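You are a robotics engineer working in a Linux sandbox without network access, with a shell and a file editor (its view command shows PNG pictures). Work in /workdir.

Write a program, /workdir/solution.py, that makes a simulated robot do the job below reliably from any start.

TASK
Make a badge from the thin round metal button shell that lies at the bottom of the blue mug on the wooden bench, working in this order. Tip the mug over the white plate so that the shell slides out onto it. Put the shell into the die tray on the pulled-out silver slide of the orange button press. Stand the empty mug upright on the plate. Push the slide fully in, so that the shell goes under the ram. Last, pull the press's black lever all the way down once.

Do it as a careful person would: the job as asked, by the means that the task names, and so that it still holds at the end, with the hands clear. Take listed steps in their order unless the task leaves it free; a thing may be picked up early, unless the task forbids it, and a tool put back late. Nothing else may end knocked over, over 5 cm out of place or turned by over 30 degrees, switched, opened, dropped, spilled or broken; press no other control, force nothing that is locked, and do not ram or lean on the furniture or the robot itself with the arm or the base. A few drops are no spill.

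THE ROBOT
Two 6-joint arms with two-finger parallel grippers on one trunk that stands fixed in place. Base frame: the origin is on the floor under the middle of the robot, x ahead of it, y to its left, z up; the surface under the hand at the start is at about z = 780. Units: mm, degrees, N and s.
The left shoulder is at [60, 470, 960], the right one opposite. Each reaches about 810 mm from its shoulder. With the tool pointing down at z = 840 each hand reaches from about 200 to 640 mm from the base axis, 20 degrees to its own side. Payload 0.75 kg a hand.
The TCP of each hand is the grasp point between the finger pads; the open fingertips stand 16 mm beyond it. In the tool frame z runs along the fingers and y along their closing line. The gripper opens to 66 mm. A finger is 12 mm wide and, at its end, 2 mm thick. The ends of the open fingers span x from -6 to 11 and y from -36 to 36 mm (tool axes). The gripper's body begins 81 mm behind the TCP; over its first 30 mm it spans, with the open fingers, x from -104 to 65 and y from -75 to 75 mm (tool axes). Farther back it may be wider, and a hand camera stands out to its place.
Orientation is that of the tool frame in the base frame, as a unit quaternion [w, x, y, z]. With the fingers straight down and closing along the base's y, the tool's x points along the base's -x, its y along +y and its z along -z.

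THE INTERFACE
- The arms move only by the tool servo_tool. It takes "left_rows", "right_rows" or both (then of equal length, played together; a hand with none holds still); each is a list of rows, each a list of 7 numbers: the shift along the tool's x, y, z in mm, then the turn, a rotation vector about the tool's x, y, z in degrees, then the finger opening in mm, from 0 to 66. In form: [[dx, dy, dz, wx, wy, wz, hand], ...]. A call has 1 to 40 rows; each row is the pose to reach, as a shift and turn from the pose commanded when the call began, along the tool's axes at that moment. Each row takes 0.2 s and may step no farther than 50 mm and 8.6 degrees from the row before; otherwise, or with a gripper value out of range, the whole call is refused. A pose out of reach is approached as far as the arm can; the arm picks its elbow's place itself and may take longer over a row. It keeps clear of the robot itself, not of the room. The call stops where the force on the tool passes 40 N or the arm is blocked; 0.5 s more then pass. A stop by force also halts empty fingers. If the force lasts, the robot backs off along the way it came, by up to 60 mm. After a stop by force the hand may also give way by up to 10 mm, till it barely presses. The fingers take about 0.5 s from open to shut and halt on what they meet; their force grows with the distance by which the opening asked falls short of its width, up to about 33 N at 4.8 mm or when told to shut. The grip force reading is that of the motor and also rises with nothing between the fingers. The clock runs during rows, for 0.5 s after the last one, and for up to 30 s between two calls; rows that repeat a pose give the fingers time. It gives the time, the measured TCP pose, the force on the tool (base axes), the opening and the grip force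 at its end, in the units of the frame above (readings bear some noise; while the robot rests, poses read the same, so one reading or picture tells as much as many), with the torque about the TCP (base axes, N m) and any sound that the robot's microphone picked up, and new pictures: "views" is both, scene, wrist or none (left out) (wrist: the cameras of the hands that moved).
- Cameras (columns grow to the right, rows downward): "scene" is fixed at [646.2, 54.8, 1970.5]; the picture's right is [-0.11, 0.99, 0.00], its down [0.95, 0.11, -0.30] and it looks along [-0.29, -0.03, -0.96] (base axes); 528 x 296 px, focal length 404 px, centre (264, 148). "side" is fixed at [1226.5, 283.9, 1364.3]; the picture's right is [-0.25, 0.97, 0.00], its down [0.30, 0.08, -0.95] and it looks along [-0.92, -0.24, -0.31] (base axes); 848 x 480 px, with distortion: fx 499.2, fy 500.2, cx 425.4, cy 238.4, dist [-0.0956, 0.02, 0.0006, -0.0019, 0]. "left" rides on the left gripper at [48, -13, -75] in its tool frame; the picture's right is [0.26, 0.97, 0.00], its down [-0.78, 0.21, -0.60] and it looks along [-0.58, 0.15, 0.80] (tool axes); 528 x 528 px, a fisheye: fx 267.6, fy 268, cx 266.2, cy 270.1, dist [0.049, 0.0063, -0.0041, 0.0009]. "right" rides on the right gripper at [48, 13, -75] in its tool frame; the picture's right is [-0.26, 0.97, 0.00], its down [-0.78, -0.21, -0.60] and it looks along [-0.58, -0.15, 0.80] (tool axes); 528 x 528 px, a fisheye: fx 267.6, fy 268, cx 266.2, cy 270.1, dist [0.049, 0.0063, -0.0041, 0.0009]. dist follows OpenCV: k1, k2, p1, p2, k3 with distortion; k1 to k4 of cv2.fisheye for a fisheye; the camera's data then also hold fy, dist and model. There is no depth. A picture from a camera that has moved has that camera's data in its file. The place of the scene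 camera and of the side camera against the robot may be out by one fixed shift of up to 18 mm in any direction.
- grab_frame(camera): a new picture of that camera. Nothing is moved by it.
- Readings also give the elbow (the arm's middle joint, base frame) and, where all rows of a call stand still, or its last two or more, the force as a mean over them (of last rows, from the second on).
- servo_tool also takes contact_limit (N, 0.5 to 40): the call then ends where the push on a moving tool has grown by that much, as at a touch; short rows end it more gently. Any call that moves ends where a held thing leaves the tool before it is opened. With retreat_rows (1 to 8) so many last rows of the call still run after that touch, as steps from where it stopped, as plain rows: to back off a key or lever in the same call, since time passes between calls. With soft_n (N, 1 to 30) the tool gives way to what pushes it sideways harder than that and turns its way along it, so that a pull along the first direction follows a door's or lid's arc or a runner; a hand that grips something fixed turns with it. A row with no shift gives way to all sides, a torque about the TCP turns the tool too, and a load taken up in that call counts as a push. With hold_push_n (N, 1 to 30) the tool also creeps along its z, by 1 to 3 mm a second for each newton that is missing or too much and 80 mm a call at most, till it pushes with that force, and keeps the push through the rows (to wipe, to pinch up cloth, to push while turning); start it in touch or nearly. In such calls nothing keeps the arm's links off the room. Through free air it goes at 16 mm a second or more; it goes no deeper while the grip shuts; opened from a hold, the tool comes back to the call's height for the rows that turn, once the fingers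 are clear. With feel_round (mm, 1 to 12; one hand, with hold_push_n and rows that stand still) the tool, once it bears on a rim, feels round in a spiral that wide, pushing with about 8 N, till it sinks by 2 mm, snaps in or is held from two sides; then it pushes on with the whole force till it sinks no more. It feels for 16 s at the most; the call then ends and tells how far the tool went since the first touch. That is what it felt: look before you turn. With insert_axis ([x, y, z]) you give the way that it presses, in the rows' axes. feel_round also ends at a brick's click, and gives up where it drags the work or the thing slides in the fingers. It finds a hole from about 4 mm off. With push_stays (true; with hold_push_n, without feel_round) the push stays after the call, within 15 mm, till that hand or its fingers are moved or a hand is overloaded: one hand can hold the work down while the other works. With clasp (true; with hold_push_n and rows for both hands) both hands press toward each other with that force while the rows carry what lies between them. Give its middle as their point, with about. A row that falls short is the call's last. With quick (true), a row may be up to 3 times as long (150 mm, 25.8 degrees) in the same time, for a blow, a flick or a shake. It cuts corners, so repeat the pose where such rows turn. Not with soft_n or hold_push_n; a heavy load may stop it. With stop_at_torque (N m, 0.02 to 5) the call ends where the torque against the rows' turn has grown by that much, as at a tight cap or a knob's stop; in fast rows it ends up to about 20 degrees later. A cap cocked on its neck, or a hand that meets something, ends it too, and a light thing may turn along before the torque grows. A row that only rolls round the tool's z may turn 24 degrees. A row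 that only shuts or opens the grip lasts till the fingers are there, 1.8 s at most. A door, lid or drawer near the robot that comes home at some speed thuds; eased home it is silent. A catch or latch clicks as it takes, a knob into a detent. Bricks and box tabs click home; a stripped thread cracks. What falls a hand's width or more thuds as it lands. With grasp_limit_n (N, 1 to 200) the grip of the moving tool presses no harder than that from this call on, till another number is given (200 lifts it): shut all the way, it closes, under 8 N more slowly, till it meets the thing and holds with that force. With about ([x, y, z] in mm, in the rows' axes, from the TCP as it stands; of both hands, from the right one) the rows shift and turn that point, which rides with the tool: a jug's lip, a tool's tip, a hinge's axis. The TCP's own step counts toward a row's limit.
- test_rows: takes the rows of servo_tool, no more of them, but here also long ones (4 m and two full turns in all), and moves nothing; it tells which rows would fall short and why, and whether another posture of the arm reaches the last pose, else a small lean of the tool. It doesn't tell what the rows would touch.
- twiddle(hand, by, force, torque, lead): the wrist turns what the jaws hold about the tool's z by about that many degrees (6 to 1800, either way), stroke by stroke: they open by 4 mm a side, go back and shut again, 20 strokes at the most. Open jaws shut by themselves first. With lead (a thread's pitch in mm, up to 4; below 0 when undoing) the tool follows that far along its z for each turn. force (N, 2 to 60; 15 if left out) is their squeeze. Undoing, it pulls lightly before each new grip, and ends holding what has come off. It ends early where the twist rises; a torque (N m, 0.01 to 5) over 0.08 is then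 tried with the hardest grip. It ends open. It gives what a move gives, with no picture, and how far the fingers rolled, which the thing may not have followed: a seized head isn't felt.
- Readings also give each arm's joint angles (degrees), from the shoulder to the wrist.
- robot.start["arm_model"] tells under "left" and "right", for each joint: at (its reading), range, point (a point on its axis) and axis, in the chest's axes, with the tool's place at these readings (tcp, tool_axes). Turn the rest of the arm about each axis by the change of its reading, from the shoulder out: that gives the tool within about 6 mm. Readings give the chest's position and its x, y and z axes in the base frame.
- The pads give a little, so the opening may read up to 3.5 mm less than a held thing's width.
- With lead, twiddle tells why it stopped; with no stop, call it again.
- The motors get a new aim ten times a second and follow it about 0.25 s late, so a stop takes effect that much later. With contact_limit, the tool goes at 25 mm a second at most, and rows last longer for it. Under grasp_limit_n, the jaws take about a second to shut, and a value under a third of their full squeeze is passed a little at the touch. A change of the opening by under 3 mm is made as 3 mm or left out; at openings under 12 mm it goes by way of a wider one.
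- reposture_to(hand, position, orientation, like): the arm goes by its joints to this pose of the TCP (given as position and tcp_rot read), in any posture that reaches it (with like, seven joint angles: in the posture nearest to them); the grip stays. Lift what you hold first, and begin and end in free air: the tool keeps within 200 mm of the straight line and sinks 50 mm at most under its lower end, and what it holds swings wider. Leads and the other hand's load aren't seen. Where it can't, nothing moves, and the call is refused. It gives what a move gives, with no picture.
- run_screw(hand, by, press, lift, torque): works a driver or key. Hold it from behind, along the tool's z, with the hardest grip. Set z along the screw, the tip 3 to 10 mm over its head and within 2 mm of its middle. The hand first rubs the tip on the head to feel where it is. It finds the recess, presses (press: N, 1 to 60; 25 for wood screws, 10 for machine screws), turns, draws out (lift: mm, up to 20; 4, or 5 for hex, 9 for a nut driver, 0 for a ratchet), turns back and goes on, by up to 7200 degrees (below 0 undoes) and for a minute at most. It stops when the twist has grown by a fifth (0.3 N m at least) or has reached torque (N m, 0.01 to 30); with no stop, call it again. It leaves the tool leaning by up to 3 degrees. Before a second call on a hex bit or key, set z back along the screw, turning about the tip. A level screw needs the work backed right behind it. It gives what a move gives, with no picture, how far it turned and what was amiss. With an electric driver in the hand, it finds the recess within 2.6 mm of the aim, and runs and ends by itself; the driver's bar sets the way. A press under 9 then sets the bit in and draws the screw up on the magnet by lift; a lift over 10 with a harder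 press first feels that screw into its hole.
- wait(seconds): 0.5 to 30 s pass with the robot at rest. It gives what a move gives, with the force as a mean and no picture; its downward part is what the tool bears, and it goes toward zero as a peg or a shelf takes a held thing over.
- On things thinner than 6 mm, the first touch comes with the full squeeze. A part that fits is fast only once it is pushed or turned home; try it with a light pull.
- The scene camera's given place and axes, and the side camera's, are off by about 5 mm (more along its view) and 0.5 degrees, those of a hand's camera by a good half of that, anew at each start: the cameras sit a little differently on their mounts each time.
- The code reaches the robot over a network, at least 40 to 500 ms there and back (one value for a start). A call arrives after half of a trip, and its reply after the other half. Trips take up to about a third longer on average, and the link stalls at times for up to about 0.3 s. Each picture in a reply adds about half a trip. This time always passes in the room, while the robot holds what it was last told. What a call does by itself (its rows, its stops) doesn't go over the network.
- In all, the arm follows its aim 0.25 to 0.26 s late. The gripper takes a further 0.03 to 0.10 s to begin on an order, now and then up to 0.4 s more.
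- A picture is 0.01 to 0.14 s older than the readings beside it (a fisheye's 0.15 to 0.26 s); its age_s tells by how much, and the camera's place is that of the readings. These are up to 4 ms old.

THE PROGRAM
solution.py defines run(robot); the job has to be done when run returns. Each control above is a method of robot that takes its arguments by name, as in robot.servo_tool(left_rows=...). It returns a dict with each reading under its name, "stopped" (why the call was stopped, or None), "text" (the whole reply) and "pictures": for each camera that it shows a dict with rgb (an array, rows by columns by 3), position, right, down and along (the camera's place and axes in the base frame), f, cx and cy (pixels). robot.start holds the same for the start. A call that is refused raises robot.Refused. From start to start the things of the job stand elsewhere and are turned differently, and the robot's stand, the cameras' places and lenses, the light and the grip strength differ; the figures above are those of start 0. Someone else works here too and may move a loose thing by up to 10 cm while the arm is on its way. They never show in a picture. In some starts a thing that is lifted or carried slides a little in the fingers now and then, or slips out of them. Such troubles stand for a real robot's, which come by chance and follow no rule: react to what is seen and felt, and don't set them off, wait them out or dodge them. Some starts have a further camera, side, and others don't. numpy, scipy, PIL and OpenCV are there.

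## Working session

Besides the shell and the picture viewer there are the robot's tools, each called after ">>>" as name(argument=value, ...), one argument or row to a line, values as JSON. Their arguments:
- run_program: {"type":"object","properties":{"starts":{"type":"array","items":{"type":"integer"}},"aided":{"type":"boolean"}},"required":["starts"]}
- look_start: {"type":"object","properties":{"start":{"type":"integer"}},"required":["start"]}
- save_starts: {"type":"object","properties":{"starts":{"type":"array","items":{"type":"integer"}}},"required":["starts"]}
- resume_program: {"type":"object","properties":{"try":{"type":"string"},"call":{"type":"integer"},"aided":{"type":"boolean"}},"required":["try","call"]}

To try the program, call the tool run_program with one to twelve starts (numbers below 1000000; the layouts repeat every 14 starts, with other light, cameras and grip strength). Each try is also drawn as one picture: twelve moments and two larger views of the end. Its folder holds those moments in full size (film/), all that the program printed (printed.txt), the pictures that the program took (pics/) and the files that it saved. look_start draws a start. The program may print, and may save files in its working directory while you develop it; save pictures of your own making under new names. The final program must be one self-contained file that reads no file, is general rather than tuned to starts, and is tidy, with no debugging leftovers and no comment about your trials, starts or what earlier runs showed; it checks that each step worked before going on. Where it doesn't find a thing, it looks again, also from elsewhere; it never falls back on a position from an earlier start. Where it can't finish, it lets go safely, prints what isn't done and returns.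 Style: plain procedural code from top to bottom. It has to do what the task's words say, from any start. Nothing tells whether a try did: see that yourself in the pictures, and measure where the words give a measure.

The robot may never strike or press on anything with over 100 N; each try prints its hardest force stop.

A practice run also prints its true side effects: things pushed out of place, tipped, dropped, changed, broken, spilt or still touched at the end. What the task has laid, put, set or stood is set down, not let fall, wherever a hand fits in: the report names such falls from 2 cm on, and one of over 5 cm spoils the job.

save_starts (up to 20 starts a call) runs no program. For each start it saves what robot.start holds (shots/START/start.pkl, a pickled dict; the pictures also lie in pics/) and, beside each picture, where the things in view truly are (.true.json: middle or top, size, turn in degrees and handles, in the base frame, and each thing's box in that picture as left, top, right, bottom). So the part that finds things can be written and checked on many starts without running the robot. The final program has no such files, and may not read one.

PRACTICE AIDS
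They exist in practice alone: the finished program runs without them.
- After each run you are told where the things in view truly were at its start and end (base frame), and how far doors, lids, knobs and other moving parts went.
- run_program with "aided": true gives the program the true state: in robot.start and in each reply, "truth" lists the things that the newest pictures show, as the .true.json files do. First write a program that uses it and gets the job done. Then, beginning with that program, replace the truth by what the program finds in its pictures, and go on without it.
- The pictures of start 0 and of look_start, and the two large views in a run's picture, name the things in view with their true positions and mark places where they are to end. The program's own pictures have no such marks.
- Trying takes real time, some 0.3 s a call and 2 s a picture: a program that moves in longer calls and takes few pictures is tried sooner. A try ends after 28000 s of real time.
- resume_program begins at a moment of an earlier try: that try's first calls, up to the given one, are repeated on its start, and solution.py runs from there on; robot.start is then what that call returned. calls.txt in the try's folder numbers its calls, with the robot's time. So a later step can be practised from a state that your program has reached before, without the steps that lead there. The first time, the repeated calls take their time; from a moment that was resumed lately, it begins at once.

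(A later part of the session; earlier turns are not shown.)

```bash
cd /workdir; cat src/h_job.py src/z_dbg.py
```

```text
# ---------------------------------------------------------------- the mug, in the left hand
# One finger goes through the handle's loop, at a slant that keeps its knuckle off the mug's wall,
# and the grip pinches the loop's outer bar. Rolling the hand then tips the mug.

MUG_GRIP = np.array([71.5, 0.0, 50.0]) - aim(-105, 62, -10) @ [3.2, 0, 0], aim(-105, 62, -10)
MUG_GAP = 26
POURING = np.array([[0, 80, 100, 115, 125], [55, 55, 46, 32, 26]])


def come_up_to_mug(left, mug):
    """Bring the fingers before the handle. Gives the mug's pose, or None if it isn't there any more."""
    left['grip'] = 50
    over = compose(mug, MUG_GRIP)
    over = on_bench(backed(over, 60)[0], 190)[0], aim(heading(over[1][:, 2]), 80)
    if strain(left, [over, compose(mug, MUG_GRIP)], -1) > 8:
        raise Unfinished("the mug's handle is out of reach")
    travel(left, over, -1)
    for back in (100, 60):
        pose = backed(compose(mug, MUG_GRIP), back)
        if back == 60 or strain(left, [pose], -1) < 1:
            move(left, pose, 25, back / 15)
            seen = locate(look(left), mug_shape, mug, 5, 30, (-15, 0, 15))
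            if seen is None or np.linalg.norm(seen[0] - mug[0]) > 35:
                return None
            mug = calibrate(left, seen, 0)
    return mug


def take_mug(left, mug, press):
    """Find the mug, grasp it and lift it a little. Gives the pose that it stood in."""
    for _ in range(5):
        seen = seek(left, mug_shape, mug, 5, press, ALL_ROUND)
        if seen is None:
            mug = spot_mug(scene_view(left), mug_shape)
            continue
        mug = calibrate(left, seen, 0)
        seen = come_up_to_mug(left, mug)
        if seen is None:
            continue
        mug, grip = seen, compose(seen, MUG_GRIP)
        left['grip'] = MUG_GAP
        move(left, backed(grip, 27), 12, 2.5)
        follow(left, between(left['pose'], grip, 4), touching=True)
        set_grip(left, 0)
        if 5 < left['gap'] < 17:
            left['held'] = compose(invert(left['pose']), mug)
            move(left, shifted(left['pose'], 28 * UP), 6, 8)
            measure_mug(left)
            align_scene(left, mug_shape, compose(left['pose'], left['held']))
            return mug
        release_mug(left)
    raise Unfinished("can't find or grasp the mug")


def measure_mug(left):
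    """See how the mug sits in the fingers: it sags and swings under its weight, and may slide."""
    view = look(left)
    starts = [compose(view['tool'], compose((np.zeros(3), turn([0, swing, roll])), left['held'])) for swing in (0, 10, -10) for roll in (0, 8)]
    pose, match = max((fit(view, mug_shape, start, [3, 3, 3, 5, 5, 5], (20, 12, 6, 3, 2), view['tool'][0]) for start in starts), key=lambda entry: entry[1])
    if match > 0.4:
        left['held'] = compose(invert(view['tool']), pose)


def release_mug(left):
    """Open, mostly with the outer finger, and draw the inner one out of the loop."""
    left['held'], left['grip'] = None, MUG_GAP
    pose = compose(left['pose'], (np.array([0, 4.0, 0]), np.eye(3)))
    follow(left, between(left['pose'], pose, 2), touching=True)
    follow(left, between(left['pose'], backed(pose, 30), 4), touching=True)
    left['grip'] = 50
    move(left, backed(pose, 65), 12)


def standing_poses(left, p):
    """The tool poses in which the held mug lands and in which it stands on p. The fingers must slope
    down to it, to keep the hand off the plate; so a mug that has swung in the pinch lands on the edge
    of its foot, and is rolled upright over that edge."""
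    up = left['held'][1][:, 2]
    swing = max(0, 26 - heading([-up[0], -up[2]]))
    righted = compose((np.zeros(3), turn([0, -swing, 0])), left['held'])
    poses = [compose((p, turn([0, 0, bearing(left, p) + 95 + more])), invert(righted)) for more in (30, 40, 20, 50, 10, 0)]
    standing = min(poses, key=lambda pose: strain(left, [pose], -1) // 1)
    hanging, upright = compose(standing, left['held']), compose(standing, righted)
    edge = min(ring(MUG_FOOT, 0), key=lambda point: hanging[1][2] @ point)
    return shifted(standing, upright[0] - hanging[0] + (upright[1] - hanging[1]) @ edge), standing


def carry_mug(left, p):
    """Carry the mug to over a place, just high enough to clear the plate."""
    pose = shifted(standing_poses(left, p)[0], 48 * UP)
    if left['pose'][0][2] < pose[0][2] - 10:
        move(left, shifted(left['pose'], (pose[0][2] - left['pose'][0][2]) * UP), 10, 8)
    move(left, pose, 18, 8)


def find_plate(left, right, plate, press):
    """The middle of the plate's floor, from the scene camera or else from the right hand's."""
    seen, sure = spot(scene_view(left), plate_shape, on_bench(plate), 200, 10)
    if not sure:
        seen = seek(right, plate_shape, on_bench(plate), 10, press)
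        if seen is None:
            raise Unfinished("can't find the plate")
        move(right, shifted(right['pose'], [-120, -160, 0]))
    return on_bench(seen[0], PLATE_FLOOR)[0]


def bring_over_plate(left, right, plate, press):
    """Carry the mug over the plate, wherever that is by now. Gives the middle of the plate's floor."""
    plate = find_plate(left, right, plate, press)
    for _ in range(4):
        carry_mug(left, plate)
        measure_mug(left)
        before, plate = plate, find_plate(left, right, plate, press)
        if np.linalg.norm(plate - before) < 25:
            return plate
    raise Unfinished("the plate doesn't stay in place")


def pouring_pose(left, plate, azimuth, tilt, more=0.0):
    """The tool pose that has the mug tipped by tilt, with its lip low over the plate's middle."""
    sag = np.degrees(np.arctan2(-left['held'][1][1, 2], -left['held'][1][0, 2]))
    R = aim(azimuth, 76, tilt - sag)
    foot, axes = compose((np.zeros(3), R), left['held'])
    axis = axes[:, 2]
    mouth, low = foot + MUG_HEIGHT * axis, MUG_RADIUS * unit(axis * axis[2] - UP)
    p = plate - mouth - (low + 12 * unit(axis * [1, 1, 0])) * min(1, tilt / 80)
    p[2] = plate[2] + np.interp(tilt, *POURING) + more - min(mouth[2], foot[2]) - low[2]
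    return p, R


def pour(left, plate, shake):
    """Tip the mug slowly over the plate, shake it if asked, and right it again."""
    most = 160 if shake else 150
    azimuths = bearing(left, plate) + np.array([0, -10, 10, -20, 20, -30, 30])
    azimuth = min(azimuths, key=lambda a: strain(left, [pouring_pose(left, plate, a, t) for t in (0, 60, 105, most)], -1) // 1)
    move(left, pouring_pose(left, plate, azimuth, 0), 15, 8)
    for first, last, step in ((0, 85, 5), (85, 105, 2.5), (105, 125, 2), (125, most, 3)):
        poses = [pouring_pose(left, plate, azimuth, tilt) for tilt in np.linspace(first, last, round((last - first) / step) + 1)]
        follow(left, poses[1:])
        move(left, poses[-1], 10, 6)
        if last in (85, most):
            measure_mug(left)
    if shake:
        follow(left, [pouring_pose(left, plate, azimuth, most - 8 * k, 15 * k) for k in (1, 0) * 4], touching=True)
    move(left, pouring_pose(left, plate, azimuth, most, 45), 10)
    follow(left, [pouring_pose(left, plate, azimuth, tilt, 45 * tilt / most) for tilt in np.linspace(most, 0, 24)])
    measure_mug(left)


def set_mug_down(left, p):
    """Stand the mug on p and let go of it. Gives its pose, if it is seen upright."""
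    for _ in range(3):
        landing, standing = standing_poses(left, p)
        move(left, shifted(landing, 18 * UP), 8, 4)
        follow(left, between(left['pose'], shifted(landing, 4 * UP), 3) + between(shifted(landing, 4 * UP), standing, 2), touching=True)
        lower(left, standing, 24)
        relax(left)
        measure_mug(left)
        mug = compose(left['pose'], left['held'])
        if angle(mug[1][:, 2], UP) < 10:
            break
    release_mug(left)
    mug = locate(look(left), mug_shape, mug, 5, 70, range(-60, 61, 15))
    move(left, shifted(backed(left['pose'], 30), 20 * UP), 12)
    move(left, (on_bench(left['pose'][0], 170)[0], aim(heading(left['pose'][1][:, 2]), 75)))
    return mug if mug and angle(mug[1][:, 2], UP) < 12 else None


# ---------------------------------------------------------------- the shell, in the right hand

def shell_grip(shell, azimuth, tilt, clearance):
    """The tool pose with the fingertips on both sides of the shell, their lowest corners so far over its underside."""
    R = aim(azimuth, tilt)
    p = -R @ [5.0, 0, 15.6]
    p[2] = clearance - SHELL_HEIGHT / 2 - (R @ [7.8, 0, 15.6])[2]
    return compose(levelled(shell), (p, R))


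def find_shell(right, near, press):
    """Look for the shell round a place, then wherever the scene camera suggests."""
    guess = on_bench(near, PLATE_FLOOR + SHELL_HEIGHT / 2)
    return (seek(right, shell_shape, guess, 4, press)
            or seek(right, shell_shape, spot(scene_view(right), shell_shape, guess, 400, 4)[0], 4, press))


def choose_shell_grip(right, shell, press):
    """The azimuth and tilt for the shell: as steep as the arm and the press allow; in the tray, along its diagonal."""
    in_press = np.abs(compose(invert(press), shell)[0][:2]).max() < 45
    azimuths = [heading(press[1][:, 0]) + 45] if in_press else bearing(right, shell[0]) + np.array([0, -15, 15, -30, 30])
    for tilt in (36, 42, 48, 54, 60):
        for azimuth in azimuths:
            ahead = shifted(shell, 10 * turn([0, 0, azimuth])[:, 0])
            if strain(right, [shell_grip(ahead, azimuth, tilt, 0), shell_grip(shell, azimuth, tilt, 45)], 1) < 1:
                return azimuth, tilt
    raise Unfinished('the shell is out of reach')


def take_shell(right, shell, press):
    """Pinch the shell across its rim and lift it. Tells whether it came along."""
    azimuth, tilt = choose_shell_grip(right, shell, press)
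    right['grip'] = 66
    for clearance, within in ((50, 6), (16, 2.5)):
        move(right, shell_grip(shell, azimuth, tilt, clearance), 20, within)
        shell = locate(look(right), shell_shape, shell, 4, 25, enough=0.5)
        if shell is None:
            return False
    move(right, shell_grip(shell, azimuth, tilt, 10), 5, 2)
    lower(right, shell_grip(shell, azimuth, tilt, 0), 8)
    set_grip(right, 0, grasp_limit_n=20)
    if not 49 < right['gap'] < 60:
        set_grip(right, 66)
        return False
    right['held'] = compose(invert(shell_grip(shell, azimuth, tilt, 0)), shell)
    move(right, shifted(right['pose'], 45 * UP), 8)
    return True


def measure_shell(right):
    """See how the shell sits in the fingers. Gives the picture, with the shell masked out."""
    view = look(right)
    shell = locate(view, shell_shape, compose(view['tool'], right['held']), 4, 15, enough=0.45)
    if shell:
        right['held'] = compose(invert(view['tool']), shell)
    return hide(view, shell_shape, compose(view['tool'], right['held']))


def tray_pose(held, press, back, height):
    """The tool pose that has the shell so far over the tray's floor, and the fingertips in two of its corners."""
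    R = aim(45, np.clip(angle(held[1][:, 2], -UP), 36, 60))
    return compose(press, ((height + SHELL_HEIGHT / 2) * UP - back * turn([0, 0, 45])[:, 0] - R @ held[0], R))


def find_press(right, view, press):
    """The press's pose near where it is expected in a picture; else from farther back."""
    press = view and locate(view, press_shape, press, 4, 40, (-8, 0, 8), 0.55) or seek(right, press_shape, press, 4, press, range(-30, 31, 6))
    if press is None:
        raise Unfinished("can't find the press")
    return calibrate(right, press, TRAY_HEIGHT)


def survey_press(right, press):
    """Find the press from above, then from the side that the shell will come from."""
    press = find_press(right, None, press)
    align_scene(right, press_shape, press)
    move(right, compose(press, (np.array([-40.0, -40, 85]), aim(45, 36))))
    return find_press(right, look(right), press)


def lay_shell(right, press):
    """Lay the held shell into the die tray and draw the hand back. Gives the press's pose."""
    move(right, tray_pose(right['held'], press, 25, 60), 20, 8)
    press = find_press(right, measure_shell(right), press)
    for _ in range(4):
        move(right, tray_pose(right['held'], press, 0, 24), 12, 2.5)
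        before, press = press, find_press(right, measure_shell(right), press)
        if np.linalg.norm(press[0] - before[0]) > 10:
            continue
        move(right, tray_pose(right['held'], press, 0, 15), 4, 1.5)
        lower(right, tray_pose(right['held'], press, 0, 0), 8)
        if compose(invert(press), compose(right['pose'], right['held']))[0][2] < SHELL_HEIGHT / 2 + 6.5:
            break
        move(right, shifted(right['pose'], 12 * UP), 6)
    held, right['held'] = right['held'], None
    set_grip(right, 63)
    move(right, shifted(right['pose'], 25 * UP), 6)
    right['grip'] = 66
    move(right, tray_pose(held, press, 60, 60), 20)
    return press


def lies_in_tray(shell, press):
    p, R = compose(invert(press), shell)
    return np.abs(p[:2]).max() < 7.5 and p[2] < SHELL_HEIGHT + 1.5 and angle(R[:, 2], UP) < 8


def load_press(right, shell, press):
    """Put the shell into the die tray, and again till it is seen to lie flat there. Gives the press's pose."""
    for _ in range(6):
        near = shell[0]
        try:
            if take_shell(right, shell, press):
                if np.linalg.norm(shell[0] - press[0]) > 120:
                    press = spot(scene_view(right), press_shape, press, 130, 4, range(-20, 21, 5))[0]
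                press = lay_shell(right, press)
                view = look(right)
                press = find_press(right, view, press)
                near, shell = press[0], locate(view, shell_shape, shifted(press, SHELL_HEIGHT / 2 * UP), 4, 40, enough=0.5)
                if shell and lies_in_tray(shell, press):
                    return press
                if shell:
                    continue
        except Slipped:
            near = right['pose'][0]
        shell = find_shell(right, near, press)
        if shell is None:
            raise Unfinished("can't find the shell")
    raise Unfinished("the shell won't lie in the tray")


# ---------------------------------------------------------------- the press, with the right hand

def pushing_pose(press, pushed, height=0.0):
    """The tool pose with the shut fingers' side against the slide's bar."""
    R = aim(0, 30, -90)
    return compose(press, (SLIDE_BAR + [pushed - 11, 0, height - 7] - R @ [3.2, 0, 15.6], R))


def lever_pose(press, pulled):
    """The tool pose with the lever's bar, beside its shaft, between the fingers."""
    R = aim(0, 60, -90)
    return compose(press, (LEVER_PIVOT + turn([0, -pulled, 0]) @ (LEVER_BAR - LEVER_PIVOT) + [0, -24, 0] - R @ [3.2, 0, -2], R))


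def slide_position(view, press):
    """How far the slide is in, and the press's pose."""
    fits = [(*fit(view, lambda eye: press_shape(eye, pushed), press, [10, 10, 10, 4, 4, 4], (10, 5, 2)), pushed) for pushed in range(100, -1, -10)]
    press, match, pushed = max(fits, key=lambda entry: entry[1])
    if match < 0.5:
        raise Unfinished("can't see the slide")
    return pushed, press


def push_slide(right, press):
    """Push the slide in till it is felt and seen to be home. Gives the press's pose."""
    pushed = 0
    for height in (1, -2, 4, -4):
        right['grip'] = 0
        move(right, pushing_pose(press, pushed - 50, 70), 20)
        seen = locate(look(right), lambda eye: press_shape(eye, pushed), press, 4, 30, enough=0.5)
        press = calibrate(right, seen, TRAY_HEIGHT) if seen else press
        press = press[0], turn([0, 0, heading(press[1][:, 0])])
        move(right, pushing_pose(press, pushed - 25, 8), 20, 4)
        move(right, pushing_pose(press, pushed - 10, height), 6, 2)
        follow(right, between(right['pose'], pushing_pose(press, max(pushed - 5, 80), height), 6), touching=True)
        for _ in range(4):
            before = right['pose'][0]
            follow(right, between(right['pose'], pushing_pose(press, SLIDE_TRAVEL + 22, height), 1.2), touching=True, contact_limit=11)
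            if np.linalg.norm(right['pose'][0] - before) < 3:
                break
        reached = (press[1].T @ (right['pose'][0] - pushing_pose(press, 0)[0]))[0]
        move(right, pushing_pose(press, 60, 15), 10)
        right['grip'] = 50
        move(right, pushing_pose(press, -30, 150), 25)
        move(right, backed(lever_pose(press, 0), 90))
        view = look(right)
        pushed, press = slide_position(view, locate(view, loaded_press_shape, press, 4, 40, enough=0.5) or press)
        press = calibrate(right, press, TRAY_HEIGHT)
        if pushed == SLIDE_TRAVEL and reached > SLIDE_TRAVEL - 10:
            return press
        move(right, pushing_pose(press, -30, 150))
    raise Unfinished("the slide won't go in")


def pull_lever(right, press):
    """Pull the lever down till the ram bears on the shell, and guide it back up against its spring."""
    for _ in range(3):
        move(right, backed(lever_pose(press, 0), 35), 15, 4)
        move(right, lever_pose(press, 0), 8, 5)
        set_grip(right, 0, grasp_limit_n=20)
        if 12 < right['gap'] < 26:
            break
        set_grip(right, 50)
        move(right, backed(lever_pose(press, 0), 90), 15)
        press = locate(look(right), loaded_press_shape, press, 4, 60) or press
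    else:
        raise Unfinished("can't grasp the lever")
    asked = 0
    for goal in (36, 48, 52, 56, 60):
        stopped = follow(right, [lever_pose(press, a) for a in np.arange(asked + 2, goal + 1, 2)], touching=True)
        asked = goal
        pulled = min(np.arange(0, 70, 0.5), key=lambda a: apart(right['pose'], lever_pose(press, a)))
        if stopped or asked - pulled > 7:
            break
    set_grip(right, 0)
    down = right['gap'] > 10 and pulled > 38
    follow(right, [lever_pose(press, a) for a in np.linspace(pulled, 0, 18)], touching=True)
    set_grip(right, 50)
    move(right, backed(lever_pose(press, 0), 45), 10)
    move(right, backed(lever_pose(press, 0), 140))
    if not down:
        raise Unfinished("the lever didn't go all the way down")


# ---------------------------------------------------------------- the job

def tip_shell_out(left, right, mug, plate, press):
    """Pour till the shell is seen outside the mug. The mug then waits in the hand, over its old place."""
    home, poured = mug, 0
    for _ in range(4):
        try:
            if not left['held']:
                home = take_mug(left, mug, press)
            plate = bring_over_plate(left, right, plate, press)
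            pour(left, plate, shake=poured > 0)
            carry_mug(left, home[0])
        except Slipped:
            mug = on_bench(compose(left['pose'], invert(MUG_GRIP))[0])
            continue
        shell, poured = find_shell(right, plate, press), poured + 1
        if shell:
            return home, plate, shell
        move(right, (np.r_[right['pose'][0][:2] + [-120, -160], BENCH + 190], right['pose'][1]))
    raise Unfinished("the shell doesn't come out of the mug")


def stand_mug(left, right, home, plate, press):
    """Stand the mug on the plate, and again till it is seen upright on the plate's flat middle."""
    mug = home
    for _ in range(4):
        try:
            if not left['held']:
                take_mug(left, mug, press)
            set_grip(left, 0)
            plate = bring_over_plate(left, right, plate, press)
            mug = set_mug_down(left, plate)
        except Slipped:
            mug = None
        if mug:
            move(left, shifted(left['pose'], [-20, 110, 40]))
            plate = find_plate(left, right, plate, press)
            if np.linalg.norm(mug[0] - plate) < 35:
                return
        mug = mug or on_bench(compose(left['pose'], invert(MUG_GRIP))[0])
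    raise Unfinished("the mug won't stand on the plate")


def let_go(left, right, home):
    """Set down what the hands still hold, and draw them back."""
    try:
        if left['held']:
            move(left, shifted(left['pose'], 40 * UP), 10)
            carry_mug(left, home[0])
            set_mug_down(left, home[0])
    except (Unfinished, left['robot'].Refused):
        pass
    for arm in (left, right):
        try:
            if arm['held']:
                lower(arm, arm['pose'], 200)
            arm['held'] = None
            set_grip(arm, min(66, arm['gap'] + 16))
            move(arm, backed(arm['pose'], 60), 10)
        except (Unfinished, arm['robot'].Refused):
            pass


def run(robot):
    left, right = make_arm(robot, 'left'), make_arm(robot, 'right')
    scene = make_view(robot.start['pictures']['scene'])
    home = spot_mug(scene, filled_mug_shape)
    plate = spot(scene, plate_shape, on_bench(BENCH_MIDDLE), 480, 10)[0][0]
    press = spot(scene, press_shape, on_bench(BENCH_MIDDLE, TRAY_HEIGHT), 480, 4, range(-45, 46, 5))[0]
    steps = ['tip the shell onto the plate', 'put it into the die tray', 'stand the mug on the plate', 'push the slide in', 'pull the lever down']
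    try:
        press = survey_press(right, press)
        home, plate, shell = tip_shell_out(left, right, home, plate, press)
        steps.pop(0)
        press = load_press(right, shell, press)
        steps.pop(0)
        stand_mug(left, right, home, plate, press)
        steps.pop(0)
        press = push_slide(right, press)
        steps.pop(0)
        pull_lever(right, press)
        print('The badge is pressed.')
    except (Unfinished, robot.Refused) as trouble:
        let_go(left, right, home)
        print(f"Stopped: {trouble}. Not done: {', '.join(steps)}.")


# ======== development logging ========
import sys as _sys, pickle as _pickle, traceback as _tb
np.set_printoptions(linewidth=200, suppress=True, precision=1)
_LOG, _N, _LINES, _goal = [], [0], [], [None]
_fit, _run, _follow, _search, _take = fit, run, follow, search, take_readings
def _P(s): _LINES.append(s)
def _who(k=2):
    f = _sys._getframe(k); names = []
    while f and f.f_code.co_name != 'run':
        if f.f_code.co_name not in ('send', 'follow', '<lambda>', '<genexpr>', '<listcomp>', 'take_readings'): names.append(f.f_code.co_name)
        f = f.f_back
    return '/'.join(names[::-1][-2:])
def _truth(r):
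    T = {t['name']: t for t in r.get('truth') or []}
    out = []
    for n in ('mug', 'button shell', 'dinner plate'):
        if n in T: out.append(f"{n.split()[-1]} {[int(x) for x in T[n]['centre']]} y{T[n]['yaw']:.0f} t{T[n]['tilt']} z{T[n].get('foot_top_z', [0])[0]:.0f}")
    for n in ('button press die slide', 'button press lever'):
        if n in T: out.append(f"{n[-5:]} {T[n]['now']}")
    return ' | '.join(out)
def follow(arm, poses, *a, **k):
    _goal[0] = poses[-1]
    return _follow(arm, poses, *a, **k)
def take_readings(arm, r):
    _take(arm, r)
    if r is arm['robot'].start: return
    h = arm['hand']; g, _goal[0] = _goal[0], None; _N[0] += 1
    e = '' if g is None else f"err {arm['pose'][0] - g[0]} {np.linalg.norm(turn_vector(arm['pose'][1] @ g[1].T)):.0f}d"
    extra = [l[:60] for l in r['text'].split('\n') if l.startswith('heard') or 'out of reach' in l]
    _LOG.append((_who(), r, dict(hand=h, n=_N[0], command=arm['command'], mount=arm['mount'], grip=arm['grip'], held=arm['held'], offsets=arm['offsets'], sightings=[(z, list(g)) for z, g in arm['sightings']], scene_shift=arm['scene_shift'], pose=arm['pose'], goal=g, fits=[])))
    _P(f"{_N[0]:3d} t{r['t']:.0f} {h[0]} {_who()} {arm['pose'][0].round().astype(int)} {e} g{arm['gap']} F{np.round(r[h + '_contact_force']).astype(int)} q{arm['q'].round().astype(int)} {(r['stopped'] or '')[:70]} {extra or ''}")
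    if r.get('pictures') and r.get('truth'): _P('    TRUE ' + _truth(r))
def scene_view(arm):
    r = arm['robot'].grab_frame(camera='scene'); _N[0] += 1
    _LOG.append((_who(), r, dict(hand='scene', n=_N[0], fits=[])))
    _P(f"{_N[0]:3d} scene {_who()}")
    if r.get('truth'): _P('    TRUE ' + _truth(r))
    view = make_view(r['pictures']['scene'])
    return dict(view, eye=shifted(view['eye'], arm['scene_shift']))
_cal = calibrate
def calibrate(arm, thing, height):
    p = _cal(arm, thing, height); _P(f"    CAL {p[0]} n{np.degrees(p[1][:2, 2]).round()} yaw {heading(p[1][:, 0]):.0f} d{arm['offsets']}")
    return p
_score = [0]
def search(*a):
    out = _search(*a); _score[0] = out[1]
    return out
def fit(view, shape, guess, spread, reaches, pivot=None):
    pose, match = _fit(view, shape, guess, spread, reaches, pivot)
    if _sys._getframe(1).f_code.co_name != '<genexpr>': _note(view, shape, pose, match)
    return pose, match
_measure = measure_mug
def measure_mug(left):
    global look
    old, seen = look, []
    look = lambda arm: seen.append(old(arm)) or seen[0]
    try: _measure(left)
    finally: look = old
    pose = compose(seen[0]['tool'], left['held']); _note(seen[0], mug_shape, pose, _fit(seen[0], mug_shape, pose, [1] * 6, ())[1], True)
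def _note(view, shape, pose, match, held=False):
    if _LOG and ('tool' in view or view.get('model') != 'fisheye'):
        s = f"    fit {shape.__name__[:-6]} s{_score[0]:.2f} m{match:.2f} {pose[0]} n{np.degrees(pose[1][:2, 2]).round()} yaw {heading(pose[1][:, 0]):.0f}"
        if held or 'measure_shell' in _who() and shape is shell_shape:
            rel = compose(invert(view['tool']), pose); s += f" tcp {invert(rel)[0].round()} up {np.degrees(rel[1][:, 2]).round()}"
        _P(s); _score[0] = 0
        p, R = compose(invert(view['eye']), pose); P, T, K = shape(-R.T @ p); uv, n = outline_pixels(view, P @ R.T + p, T @ R.T)
        off, size = find_edges(view, K, uv, n, 3)
        last = [x for x in _LOG if x[1].get('pictures')][-1]
        last[2]['fits'].append((shape.__name__, pose, match, uv, in_sight(view, uv), (size > .05) & (abs(off) < 1.5)))
_lies = lies_in_tray
def lies_in_tray(shell, press):
    p, R = compose(invert(press), shell); _P(f"    INTRAY {p} tilt {angle(R[:, 2], UP):.1f}")
    return _lies(shell, press)
def run(robot):
    _LOG.append(('start', dict(robot.start), dict(fits=[])))
    try:
        (globals().get('_resume') or _run)(robot)
    except Exception:
        _P(_tb.format_exc()); print(_tb.format_exc()[-400:])
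    open('trace.txt', 'w').write('\n'.join(_LINES) + '\n')
    for _, r, _ in _LOG:
        for k, p in list(r.get('pictures', {}).items()):
            r['pictures'][k] = dict(p, rgb=cv2.imencode('.jpg', p['rgb'][..., ::-1], [1, 97])[1])
    _pickle.dump(_LOG, open('log2.pkl', 'wb'))
def _restore(robot, run, call):
    import glob
    L = _pickle.load(open(f'/workdir/runs/{run}/log2.pkl', 'rb'))
    class F: pass
    f = F(); f.start = dict(L[0][1]); f.start['pictures'] = {k: dict(p, rgb=np.ascontiguousarray(cv2.imdecode(p['rgb'], 1)[..., ::-1])) for k, p in f.start['pictures'].items()}
    arms = []
    for h in ('left', 'right'):
        a = make_arm(f, h); a['robot'] = robot
        last = [(r, c) for _, r, c in L if c.get('hand') == h and c['n'] <= call]
        after = [c for _, r, c in L if c.get('hand') == h and c['n'] > call]
        if last: a.update({k: last[-1][1][k] for k in ('grip', 'held', 'offsets', 'sightings', 'scene_shift', 'command')}); _take(a, last[-1][0])
        arms.append(a)
    _N[0] = call
    return (*arms, {n: p for _, r, c in L if c.get('n', 0) <= call for n, p, *_ in c['fits']})
```

```bash
cd /workdir; cat dev/tr.sh; cat dev/x3.py; cat dev/ed.py; cat dev/sh.py; cut -c1-210 runs/013_start4/trace.txt | head -120
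```

```text
# usage: tr.sh run start from to [width]
awk -v a=$3 -v b=$4 '/^ *[0-9]+ (t[0-9]|scene)/{n=$1} n>=a&&n<=b' /workdir/runs/$1_start$2/trace.txt | sed -E 's/ \| lever -?0.0//; s/ +/ /g; s/\[ /[/g; s/ \]/]/g; s/plate \[[^|]*\| //; s/\| slide 100.0//; s/stopped in row ([0-9]+) \([a-z ]*\): the force on the tool/STOP\1/' | cut -c1-${5:-150}
def _resume(robot):
    left, right, fits = _restore(robot, '012_start4', 82)
    left['sightings'] = []; right['sightings'] = []
    press = fits['press_shape']
    stand_mug(left, right, on_bench([520, 280]), np.array([461., 37, 786]), press)
    press = push_slide(right, press)
    pull_lever(right, press)
def sub(f,pairs):
    f='/workdir/src/'+f; s=open(f).read()
    for a,b in pairs:
        assert s.count(a)==1,(f,a,s.count(a))
        s=s.replace(a,b)
    open(f,'w').write(s)
def fun(f,name,new):
    import re
    f='/workdir/src/'+f; s=open(f).read()
    m=re.search(r'^def '+name+r'\(.*?(?=^\S|\Z)',s[:],re.S|re.M)
    a=s.index('def '+name+'('); m=re.search(r'\n\n\n(?=\S)|\n*\Z',s[a:]); b=a+m.start()
    open(f,'w').write(s[:a]+new.strip('\n')+s[b:])
exec(open('/workdir/dev/t.py').read())
S=[int(x) for x in sys.argv[2].split(',')]
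sheet(sys.argv[1],lambda i,t:i in S,cols=int(sys.argv[3]),scale=float(sys.argv[4]))
 83 t144 l stand_mug/set_grip [511 357 883]  g7.8 F[ 0  1 -1] q[ 32  31 129  51 -70  -7]  
 84 scene bring_over_plate/find_plate
    TRUE mug [525, 298, 876] y104 t3 z827 | shell [603, -200, 810] y-142 t180 z807 | plate [461, 37, 792] y177 t0 z780 | slide 98.5 | lever -0.0
    fit plate s1.00 m1.00 [458.7  43.1 780.8] n[0. 0.] yaw 0
 85 t148 l carry_mug/move [496 110 878] err [ -3.1   1.5 -14.8] 2d g7.8 F[-10  11   3] q[ 50  31 105  69 -34 -38]  
 86 t149 l carry_mug/move [497 110 881] err [ -1.9   1.  -12.1] 1d g7.8 F[-2  3 -9] q[ 50  31 105  68 -35 -37]  
 87 t150 l carry_mug/move [500 110 889] err [ 1.   1.6 -3.6] 0d g7.8 F[  0  -2 -13] q[ 50  30 105  68 -35 -37]  
 88 t151 l measure_mug/look [500 110 890]  g7.8 F[  0  -2 -12] q[ 50  30 105  68 -35 -37]  
    TRUE mug [485, 53, 887] y76 t16 z829 | shell [603, -200, 810] y-142 t180 z807 | plate [461, 37, 792] y177 t0 z780 | slide 98.5 | lever -0.0
    fit mug s0.00 m0.64 [467.9  47.5 839. ] n[14. -6.] yaw 76 tcp [70. -3. 51.] up [-55. -12. -10.]
 89 scene bring_over_plate/find_plate
    TRUE mug [485, 53, 887] y76 t16 z829 | shell [603, -200, 810] y-142 t180 z807 | plate [461, 37, 792] y177 t0 z780 | slide 98.5 | lever -0.0
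    fit plate s0.99 m0.95 [459.1  42.4 780.7] n[0. 0.] yaw 0
 90 t153 l set_mug_down/move [492 110 860] err [-2.8  1.7 -0.7] 1d g7.8 F[ 2 -4  4] q[ 50  33 108  58 -36 -24]  
 91 t154 l set_mug_down/move [494 110 859] err [-0.3  2.1 -1.1] 1d g7.8 F[-10  11   4] q[ 50  33 107  60 -36 -25]  
 92 t159 l stand_mug/set_mug_down [481 112 838] err [4.9 0.9 1.5] 2d g7.8 F[ 8 -4  1] q[ 51  36 109  55 -40 -17]  
 93 t160 l set_mug_down/lower [481 111 838] err [4.4 0.7 5.1] 2d g7.8 F[-2  6  8] q[ 51  36 109  55 -40 -17]  
 94 t161 l set_mug_down/relax [480 111 838]  g7.8 F[-4  6 -5] q[ 51  36 109  55 -40 -17]  
 95 t162 l measure_mug/look [480 111 838]  g7.8 F[-4  5 -4] q[ 52  36 109  55 -40 -17]  
    TRUE mug [465, 53, 839] y76 t16 z778 | shell [603, -200, 810] y-142 t180 z807 | plate [461, 37, 792] y177 t0 z780 | slide 98.5 | lever -0.0
    fit mug s0.00 m0.65 [446.5  44.8 794.8] n[14.  0.] yaw 72 tcp [69.  0. 51.] up [-55. -10. -11.]
 96 t164 l set_mug_down/move [490 108 861] err [-0.3 -1.1  0.8] 1d g7.8 F[ -1   2 -14] q[ 52  34 105  68 -40 -30]  
 97 t167 l stand_mug/set_mug_down [478 111 840] err [5.4 0.3 2.8] 2d g7.8 F[ 8 -5  0] q[ 54  37 107  65 -43 -24]  
 98 t169 l set_mug_down/lower [477 111 839] err [4.4 1.  6.2] 2d g7.8 F[2 2 8] q[ 54  37 107  66 -43 -24]  
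 99 t170 l set_mug_down/relax [477 111 839]  g7.8 F[-5  6 -3] q[ 54  37 107  66 -43 -24]  
100 t171 l measure_mug/look [477 111 840]  g7.8 F[-4  5 -4] q[ 54  37 107  66 -43 -24]  
    TRUE mug [467, 52, 839] y82 t16 z779 | shell [603, -200, 810] y-142 t180 z807 | plate [461, 37, 792] y177 t0 z780 | slide 98.5 | lever -0.0
    fit mug s0.00 m0.69 [450.2  43.2 794.4] n[14.  0.] yaw 77 tcp [69.  0. 51.] up [-55. -10. -11.]
101 t173 l set_mug_down/move [492 108 860] err [ 1.5 -1.2 -0.1] 0d g7.8 F[ -2   1 -14] q[ 52  35 105  69 -40 -32]  
102 t176 l stand_mug/set_mug_down [478 111 840] err [5.2 0.3 2.9] 2d g7.8 F[ 8 -6  1] q[ 54  37 107  65 -43 -24]  
103 t178 l set_mug_down/lower [477 111 839] err [4.4 0.7 5.8] 2d g7.8 F[2 1 6] q[ 54  37 107  65 -43 -23]  
104 t179 l set_mug_down/relax [478 110 840]  g7.8 F[ 1 -4 -4] q[ 54  37 107  65 -43 -23]  
105 t180 l measure_mug/look [478 110 840]  g7.8 F[ 1 -4 -4] q[ 54  37 107  65 -43 -23]  
    TRUE mug [467, 51, 839] y81 t16 z779 | shell [603, -200, 810] y-142 t180 z807 | plate [461, 37, 792] y177 t0 z780 | slide 98.5 | lever -0.0
    fit mug s0.00 m0.69 [449.4  43.  794.3] n[14. -0.] yaw 76 tcp [69.  0. 51.] up [-55. -10. -10.]
106 t182 l set_mug_down/release_mug [480 110 848] err [ 2.  -4.6  8.9] 2d g25.7 F[ 10 -13 -11] q[ 53  36 107  63 -43 -22]  
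107 t184 l set_mug_down/release_mug [454 117 861] err [ 2.9 -2.2  9.7] 2d g25.7 F[ 10 -11 -12] q[ 56  32 113  65 -46 -21]  
108 t185 l release_mug/move [423 122 878] err [ 3.2 -3.1 12.4] 2d g49.5 F[  9 -11 -10] q[ 60  27 118  69 -48 -22]  
109 t187 l release_mug/move [420 126 866] err [-0.6  0.9  0.5] 0d g49.5 F[ 2 -1  4] q[ 60  28 118  69 -48 -22]  
110 t188 l set_mug_down/look [419 127 866]  g49.5 F[ 1 -2  6] q[ 60  28 118  69 -47 -22]  
    TRUE mug [460, 53, 834] y71 t0 z786 | shell [603, -200, 810] y-142 t180 z807 | plate [461, 37, 792] y177 t0 z780 | slide 98.5 | lever -0.0
    fit mug s0.66 m0.92 [454.6  45.8 784.1] n[-1. -0.] yaw 69
111 t190 l set_mug_down/move [393 130 901] err [ 0.4 -1.8  2.6] 0d g49.5 F[  8 -11  -9] q[ 63  20 122  76 -49 -27]  
112 t191 l set_mug_down/move [392 130 950] err [-1.   0.3 -0.1] 0d g49.5 F[  8 -12  -7] q[ 65  16 123  71 -56 -39]  
113 t193 l stand_mug/move [371 238 994] err [-0.6 -1.8  4.5] 1d g49.5 F[  5 -13  -6] q[ 58  -7 144  66 -50 -39]  
114 scene stand_mug/find_plate
    TRUE mug [460, 53, 834] y71 t0 z786 | shell [603, -200, 810] y-142 t180 z807 | plate [461, 37, 792] y177 t0 z780 | slide 98.5 | lever -0.0
    fit plate s1.00 m1.00 [458.6  43.  780.8] n[0. 0.] yaw 0
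115 t196 r push_slide/move [ 474 -199  880] err [ 1.1 -1.7 -4.3] 1d g0.0 F[16 12 -5] q[ 41  21 102 -35  38 -24]  
116 t197 r push_slide/look [ 475 -199  880]  g0.0 F[14 12 -4] q[ 41  21 102 -35  38 -24]  
    TRUE mug [460, 53, 834] y71 t0 z786 | shell [603, -200, 810] y-142 t180 z807 | plate [461, 37, 792] y177 t0 z780 | slide 98.5 | lever -0.0
    fit <l s0.36 m0.62 [ 603.9 -202.4  804. ] n[0. 0.] yaw -0
    CAL [ 604.4 -203.   806.8] n[0. 0.] yaw -0 d[ 0.5 -0.4  0.3 -1.3 -0.7  1.5]
117 t200 r push_slide/move [ 500 -201  824] err [ 2.1 -1.2 -1.3] 1d g0.0 F[-13  -9   5] q[ 39  31  99 -38  32 -22]  
118 t201 r push_slide/move [ 512 -200  819] err [-0.4 -0.2  0.4] 0d g0.0 F[-14  -9   5] q[ 38  33  97 -36  31 -24]  
119 t205 r _resume/push_slide [ 601 -202  817] err [-1.8 -2.6 -1.1] 1d g0.0 F[-21 -12   3] q[ 31  45  73 -24  39 -43]  
120 t210 r _resume/push_slide [ 621 -203  817] err [-23.9  -2.8  -1.1] 1d g0.0 F[2 0 1] q[ 30  48  66 -22  42 -47] stopped in row 20 (right hand): the force on the tool changed by as mu 
121 t211 r _resume/push_slide [ 620 -203  818] err [-24.3  -3.4  -0.6] 2d g0.0 F[9 6 1] q[ 30  48  66 -21  43 -48] stopped in row 3 (right hand): the force on the tool changed by as muc 
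122 t213 r push_slide/move [ 582 -195  836] err [-0.6  4.3  3.4] 1d g0.0 F[22 13 -6] q[ 33  40  79 -25  37 -41]  
123 t215 r push_slide/move [ 490 -199  970] err [-2.1  1.1  2.9] 1d g49.9 F[16 13 -2] q[ 39  16  91 -24  51 -39]  
124 t218 r push_slide/move [ 573 -224 1151] err [-2.9 -0.2  2.5] 0d g49.9 F[-14  -8  -6] q[ 36  12  76 -44  47 -37]  
125 t218 r push_slide/look [ 574 -225 1152]  g49.9 F[-11  -7  -5] q[ 36  12  76 -44  47 -37]  
    TRUE mug [460, 53, 834] y71 t0 z786 | shell [695, -200, 810] y-142 t180 z807 | plate [461, 37, 792] y177 t0 z780 | slide 6.8 | lever -0.0
    fit loaded_press s0.69 m0.79 [ 590.7 -205.4  808.9] n[2. 0.] yaw -0
    fit <l s0.00 m0.79 [ 590.7 -205.4  808.9] n[2. 0.] yaw -0
    fit <l s0.00 m0.87 [ 600.  -205.   806.9] n[-0.  0.] yaw -0
    fit <l s0.00 m0.67 [ 597.8 -205.   807.4] n[0. 0.] yaw -1
    fit <l s0.00 m0.58 [ 596.3 -205.   807.8] n[1. 0.] yaw -1
    fit <l s0.00 m0.56 [ 598.3 -205.3  807.6] n[-0.  0.] yaw -0
    fit <l s0.00 m0.51 [ 597.5 -204.9  807.4] n[0. 0.] yaw -1
    fit <l s0.00 m0.52 [ 597.4 -205.   807.4] n[0. 0.] yaw -1
    fit <l s0.00 m0.54 [ 592.9 -205.8  808. ] n[1. 0.] yaw -0
    fit <l s0.00 m0.53 [ 598.2 -205.6  807.8] n[-0.  1.] yaw -0
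    fit <l s0.00 m0.61 [ 597.7 -205.3  807.4] n[0. 0.] yaw -1
    fit <l s0.00 m0.69 [ 594.3 -205.9  808.1] n[1. 0.] yaw -0
    CAL [ 602.8 -200.2  807. ] n[-1.  0.] yaw -0 d[ 0.8 -0.4  0.6 -2.  -1.3  2.5]
126 t222 r push_slide/move [ 490 -195  969] err [0.4 0.8 3.4] 1d g49.9 F[3 1 5] q[ 40  16  91 -25  51 -38]  
127 t224 r push_slide/move [ 563 -198  890] err [ 3.2 -1.6  2.7] 1d g0.0 F[-14  -9   2] q[ 34  32  82 -25  43 -40]  
128 t225 r push_slide/look [ 564 -198  890]  g0.0 F[-10  -6   2] q[ 34  32  82 -25  43 -40]  
    TRUE mug [460, 53, 834] y71 t0 z786 | shell [695, -200, 810] y-142 t180 z807 | plate [461, 37, 792] y177 t0 z780 | slide 6.8 | lever -0.0
    fit <l s0.47 m0.70 [ 605.9 -200.1  808.4] n[-0. -0.] yaw 0
    CAL [ 606.1 -200.   807.4] n[-0.  0.] yaw -0 d[ 1.  -0.1  0.3 -2.6 -0.9  3.1]
129 t228 r push_slide/move [ 587 -196  827] err [-2.2  0.7  0.6] 0d g0.0 F[-18 -10   4] q[ 33  42  77 -26  38 -40]  
130 t229 r push_slide/move [ 605 -196  815] err [ 0.9  0.3 -1.3] 0d g0.0 F[-22 -12   4] q[ 32  46  72 -25  39 -42]  
131 t230 r _resume/push_slide [ 609 -196  816] err [-0.1  0.9  0.3] 0d g0.0 F[-22 -12   3] q[ 31  46  70 -24  39 -43]  
132 t235 r _resume/push_slide [ 627 -197  815] err [-19.2   0.4  -1. ] 1d g0.0 F[-2 -2  1] q[ 30  50  63 -22  43 -46] stopped in row 18 (right hand): the force on the tool changed by as mu 
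133 t236 r _resume/push_slide [ 627 -196  817] err [-19.4   0.8   0.8] 1d g0.0 F[10  6  4] q[ 30  50  63 -21  44 -47] stopped in row 3 (right hand): the force on the tool changed by as muc 
134 t238 r push_slide/move [ 584 -197  833] err [-0.2 -0.7  0.5] 0d g0.0 F[20 13 -6] q[ 33  41  78 -26  39 -40]  
135 t240 r push_slide/move [ 493 -195  970] err [-1.8  1.6  2.2] 0d g50.3 F[16 13 -2] q[ 40  17  90 -24  52 -39]  
136 t243 r push_slide/move [ 575 -218 1155] err [-2.6  3.1  5.8] 1d g50.3 F[-15  -9  -6] q[ 36  13  74 -44  47 -36]  
137 t243 r push_slide/look [ 576 -217 1156]  g50.3 F[-11  -8  -5] q[ 36  13  74 -44  47 -36]  
    TRUE mug [460, 53, 834] y71 t0 z786 | shell [702, -200, 810] y-142 t180 z807 | plate [461, 37, 792] y177 t0 z780 | slide 0.0 | lever -0.0
    fit loaded_press s0.86 m0.93 [ 602.5 -199.7  806.8] n[-0.  0.] yaw -0
    fit <l s0.00 m0.94 [ 602.5 -199.7  806.8] n[-0.  0.] yaw -0
    fit <l s0.00 m0.78 [ 612.7 -199.3  804.9] n[-2.  0.] yaw -1
    fit <l s0.00 m0.61 [ 602.5 -199.7  806.8] n[-0.  0.] yaw -0
    fit <l s0.00 m0.65 [ 604.3 -199.6  806.7] n[-1.  0.] yaw -0
    fit <l s0.00 m0.55 [ 602.7 -199.7  806.9] n[-0.  0.] yaw -1
    fit <l s0.00 m0.51 [ 602.5 -199.7  806.8] n[-0.  0.] yaw -1
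    fit <l s0.00 m0.49 [ 594.5 -200.2  808.2] n[1. 0.] yaw -1
    fit <l s0.00 m0.62 [ 603.6 -199.9  807.2] n[-1.  0.] yaw -1
    fit <l s0.00 m0.55 [ 602.4 -199.8  806.8] n[-0.  0.] yaw -1
    fit <l s0.00 m0.58 [ 596.2 -200.3  807.9] n[1. 0.] yaw -1
    fit <l s0.00 m0.68 [ 603.7 -199.8  807. ] n[-1.  0.] yaw -1
    CAL [ 603.3 -199.   806.8] n[-0.  0.] yaw -0 d[ 1.1 -0.1  0.4 -2.8 -1.1  3.2]
138 t246 r pull_lever/move [ 621 -220 1121] err [ 0.7 -0.9 -0.1] 0d g50.3 F[-19 -10  -7] q[ 33  20  70 -44  43 -38]  
139 t248 r pull_lever/move [ 653 -219 1106] err [2.  0.5 2.1] 0d g50.3 F[-22 -12  -9] q[ 31  27  62 -42  42 -40]  
140 t250 r pull_lever/set_grip [ 653 -220 1103]  g18.3 F[-21 -13  -2] q[ 31  27  62 -42  43 -40]  
141 t255 r _resume/pull_lever [ 590 -220 1013] err [ 1.  -0.2  8.9] 1d g18.3 F[10  5  7] q[ 35  19  93 -71  32  -4]  
142 t257 r _resume/pull_lever [ 585 -219  978] err [ 0.3  0.  12.6] 1d g18.3 F[ 2  1 11] q[ 35  21  97 -82  30   9]  
143 t258 r _resume/pull_lever [ 585 -219  977] err [ 0.4 -0.  24.8] 2d g18.3 F[-5  0 16] q[ 36  22  98 -85  31  13]  
144 t259 r pull_lever/set_grip [ 585 -220  977]  g18.3 F[-5 -1 17] q[ 36  22  98 -85  31  13]  
145 t264 r _resume/pull_lever [ 649 -220 1097] err [-1.2 -0.5 -7.8] 1d g17.6 F[-21 -12  -4] q[ 31  27  64 -43  42 -39]  
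146 t266 r pull_lever/set_grip [ 649 -220 1097]  g49.5 F[ 0  0 -1] q[ 31  27  64 -43  42 -39]  
147 t268 r pull_lever/move [ 615 -220 1126] err [ 3.1 -0.7 -0.7] 0d g49.5 F[22 12  6] q[ 33  19  70 -45  44 -36]  
148 t269 r pull_lever/move [ 526 -219 1176] err [-2.4 -0.   2.2] 0d g49.5 F[18 12  6] q[ 41   5  81 -47  51 -33]  
```

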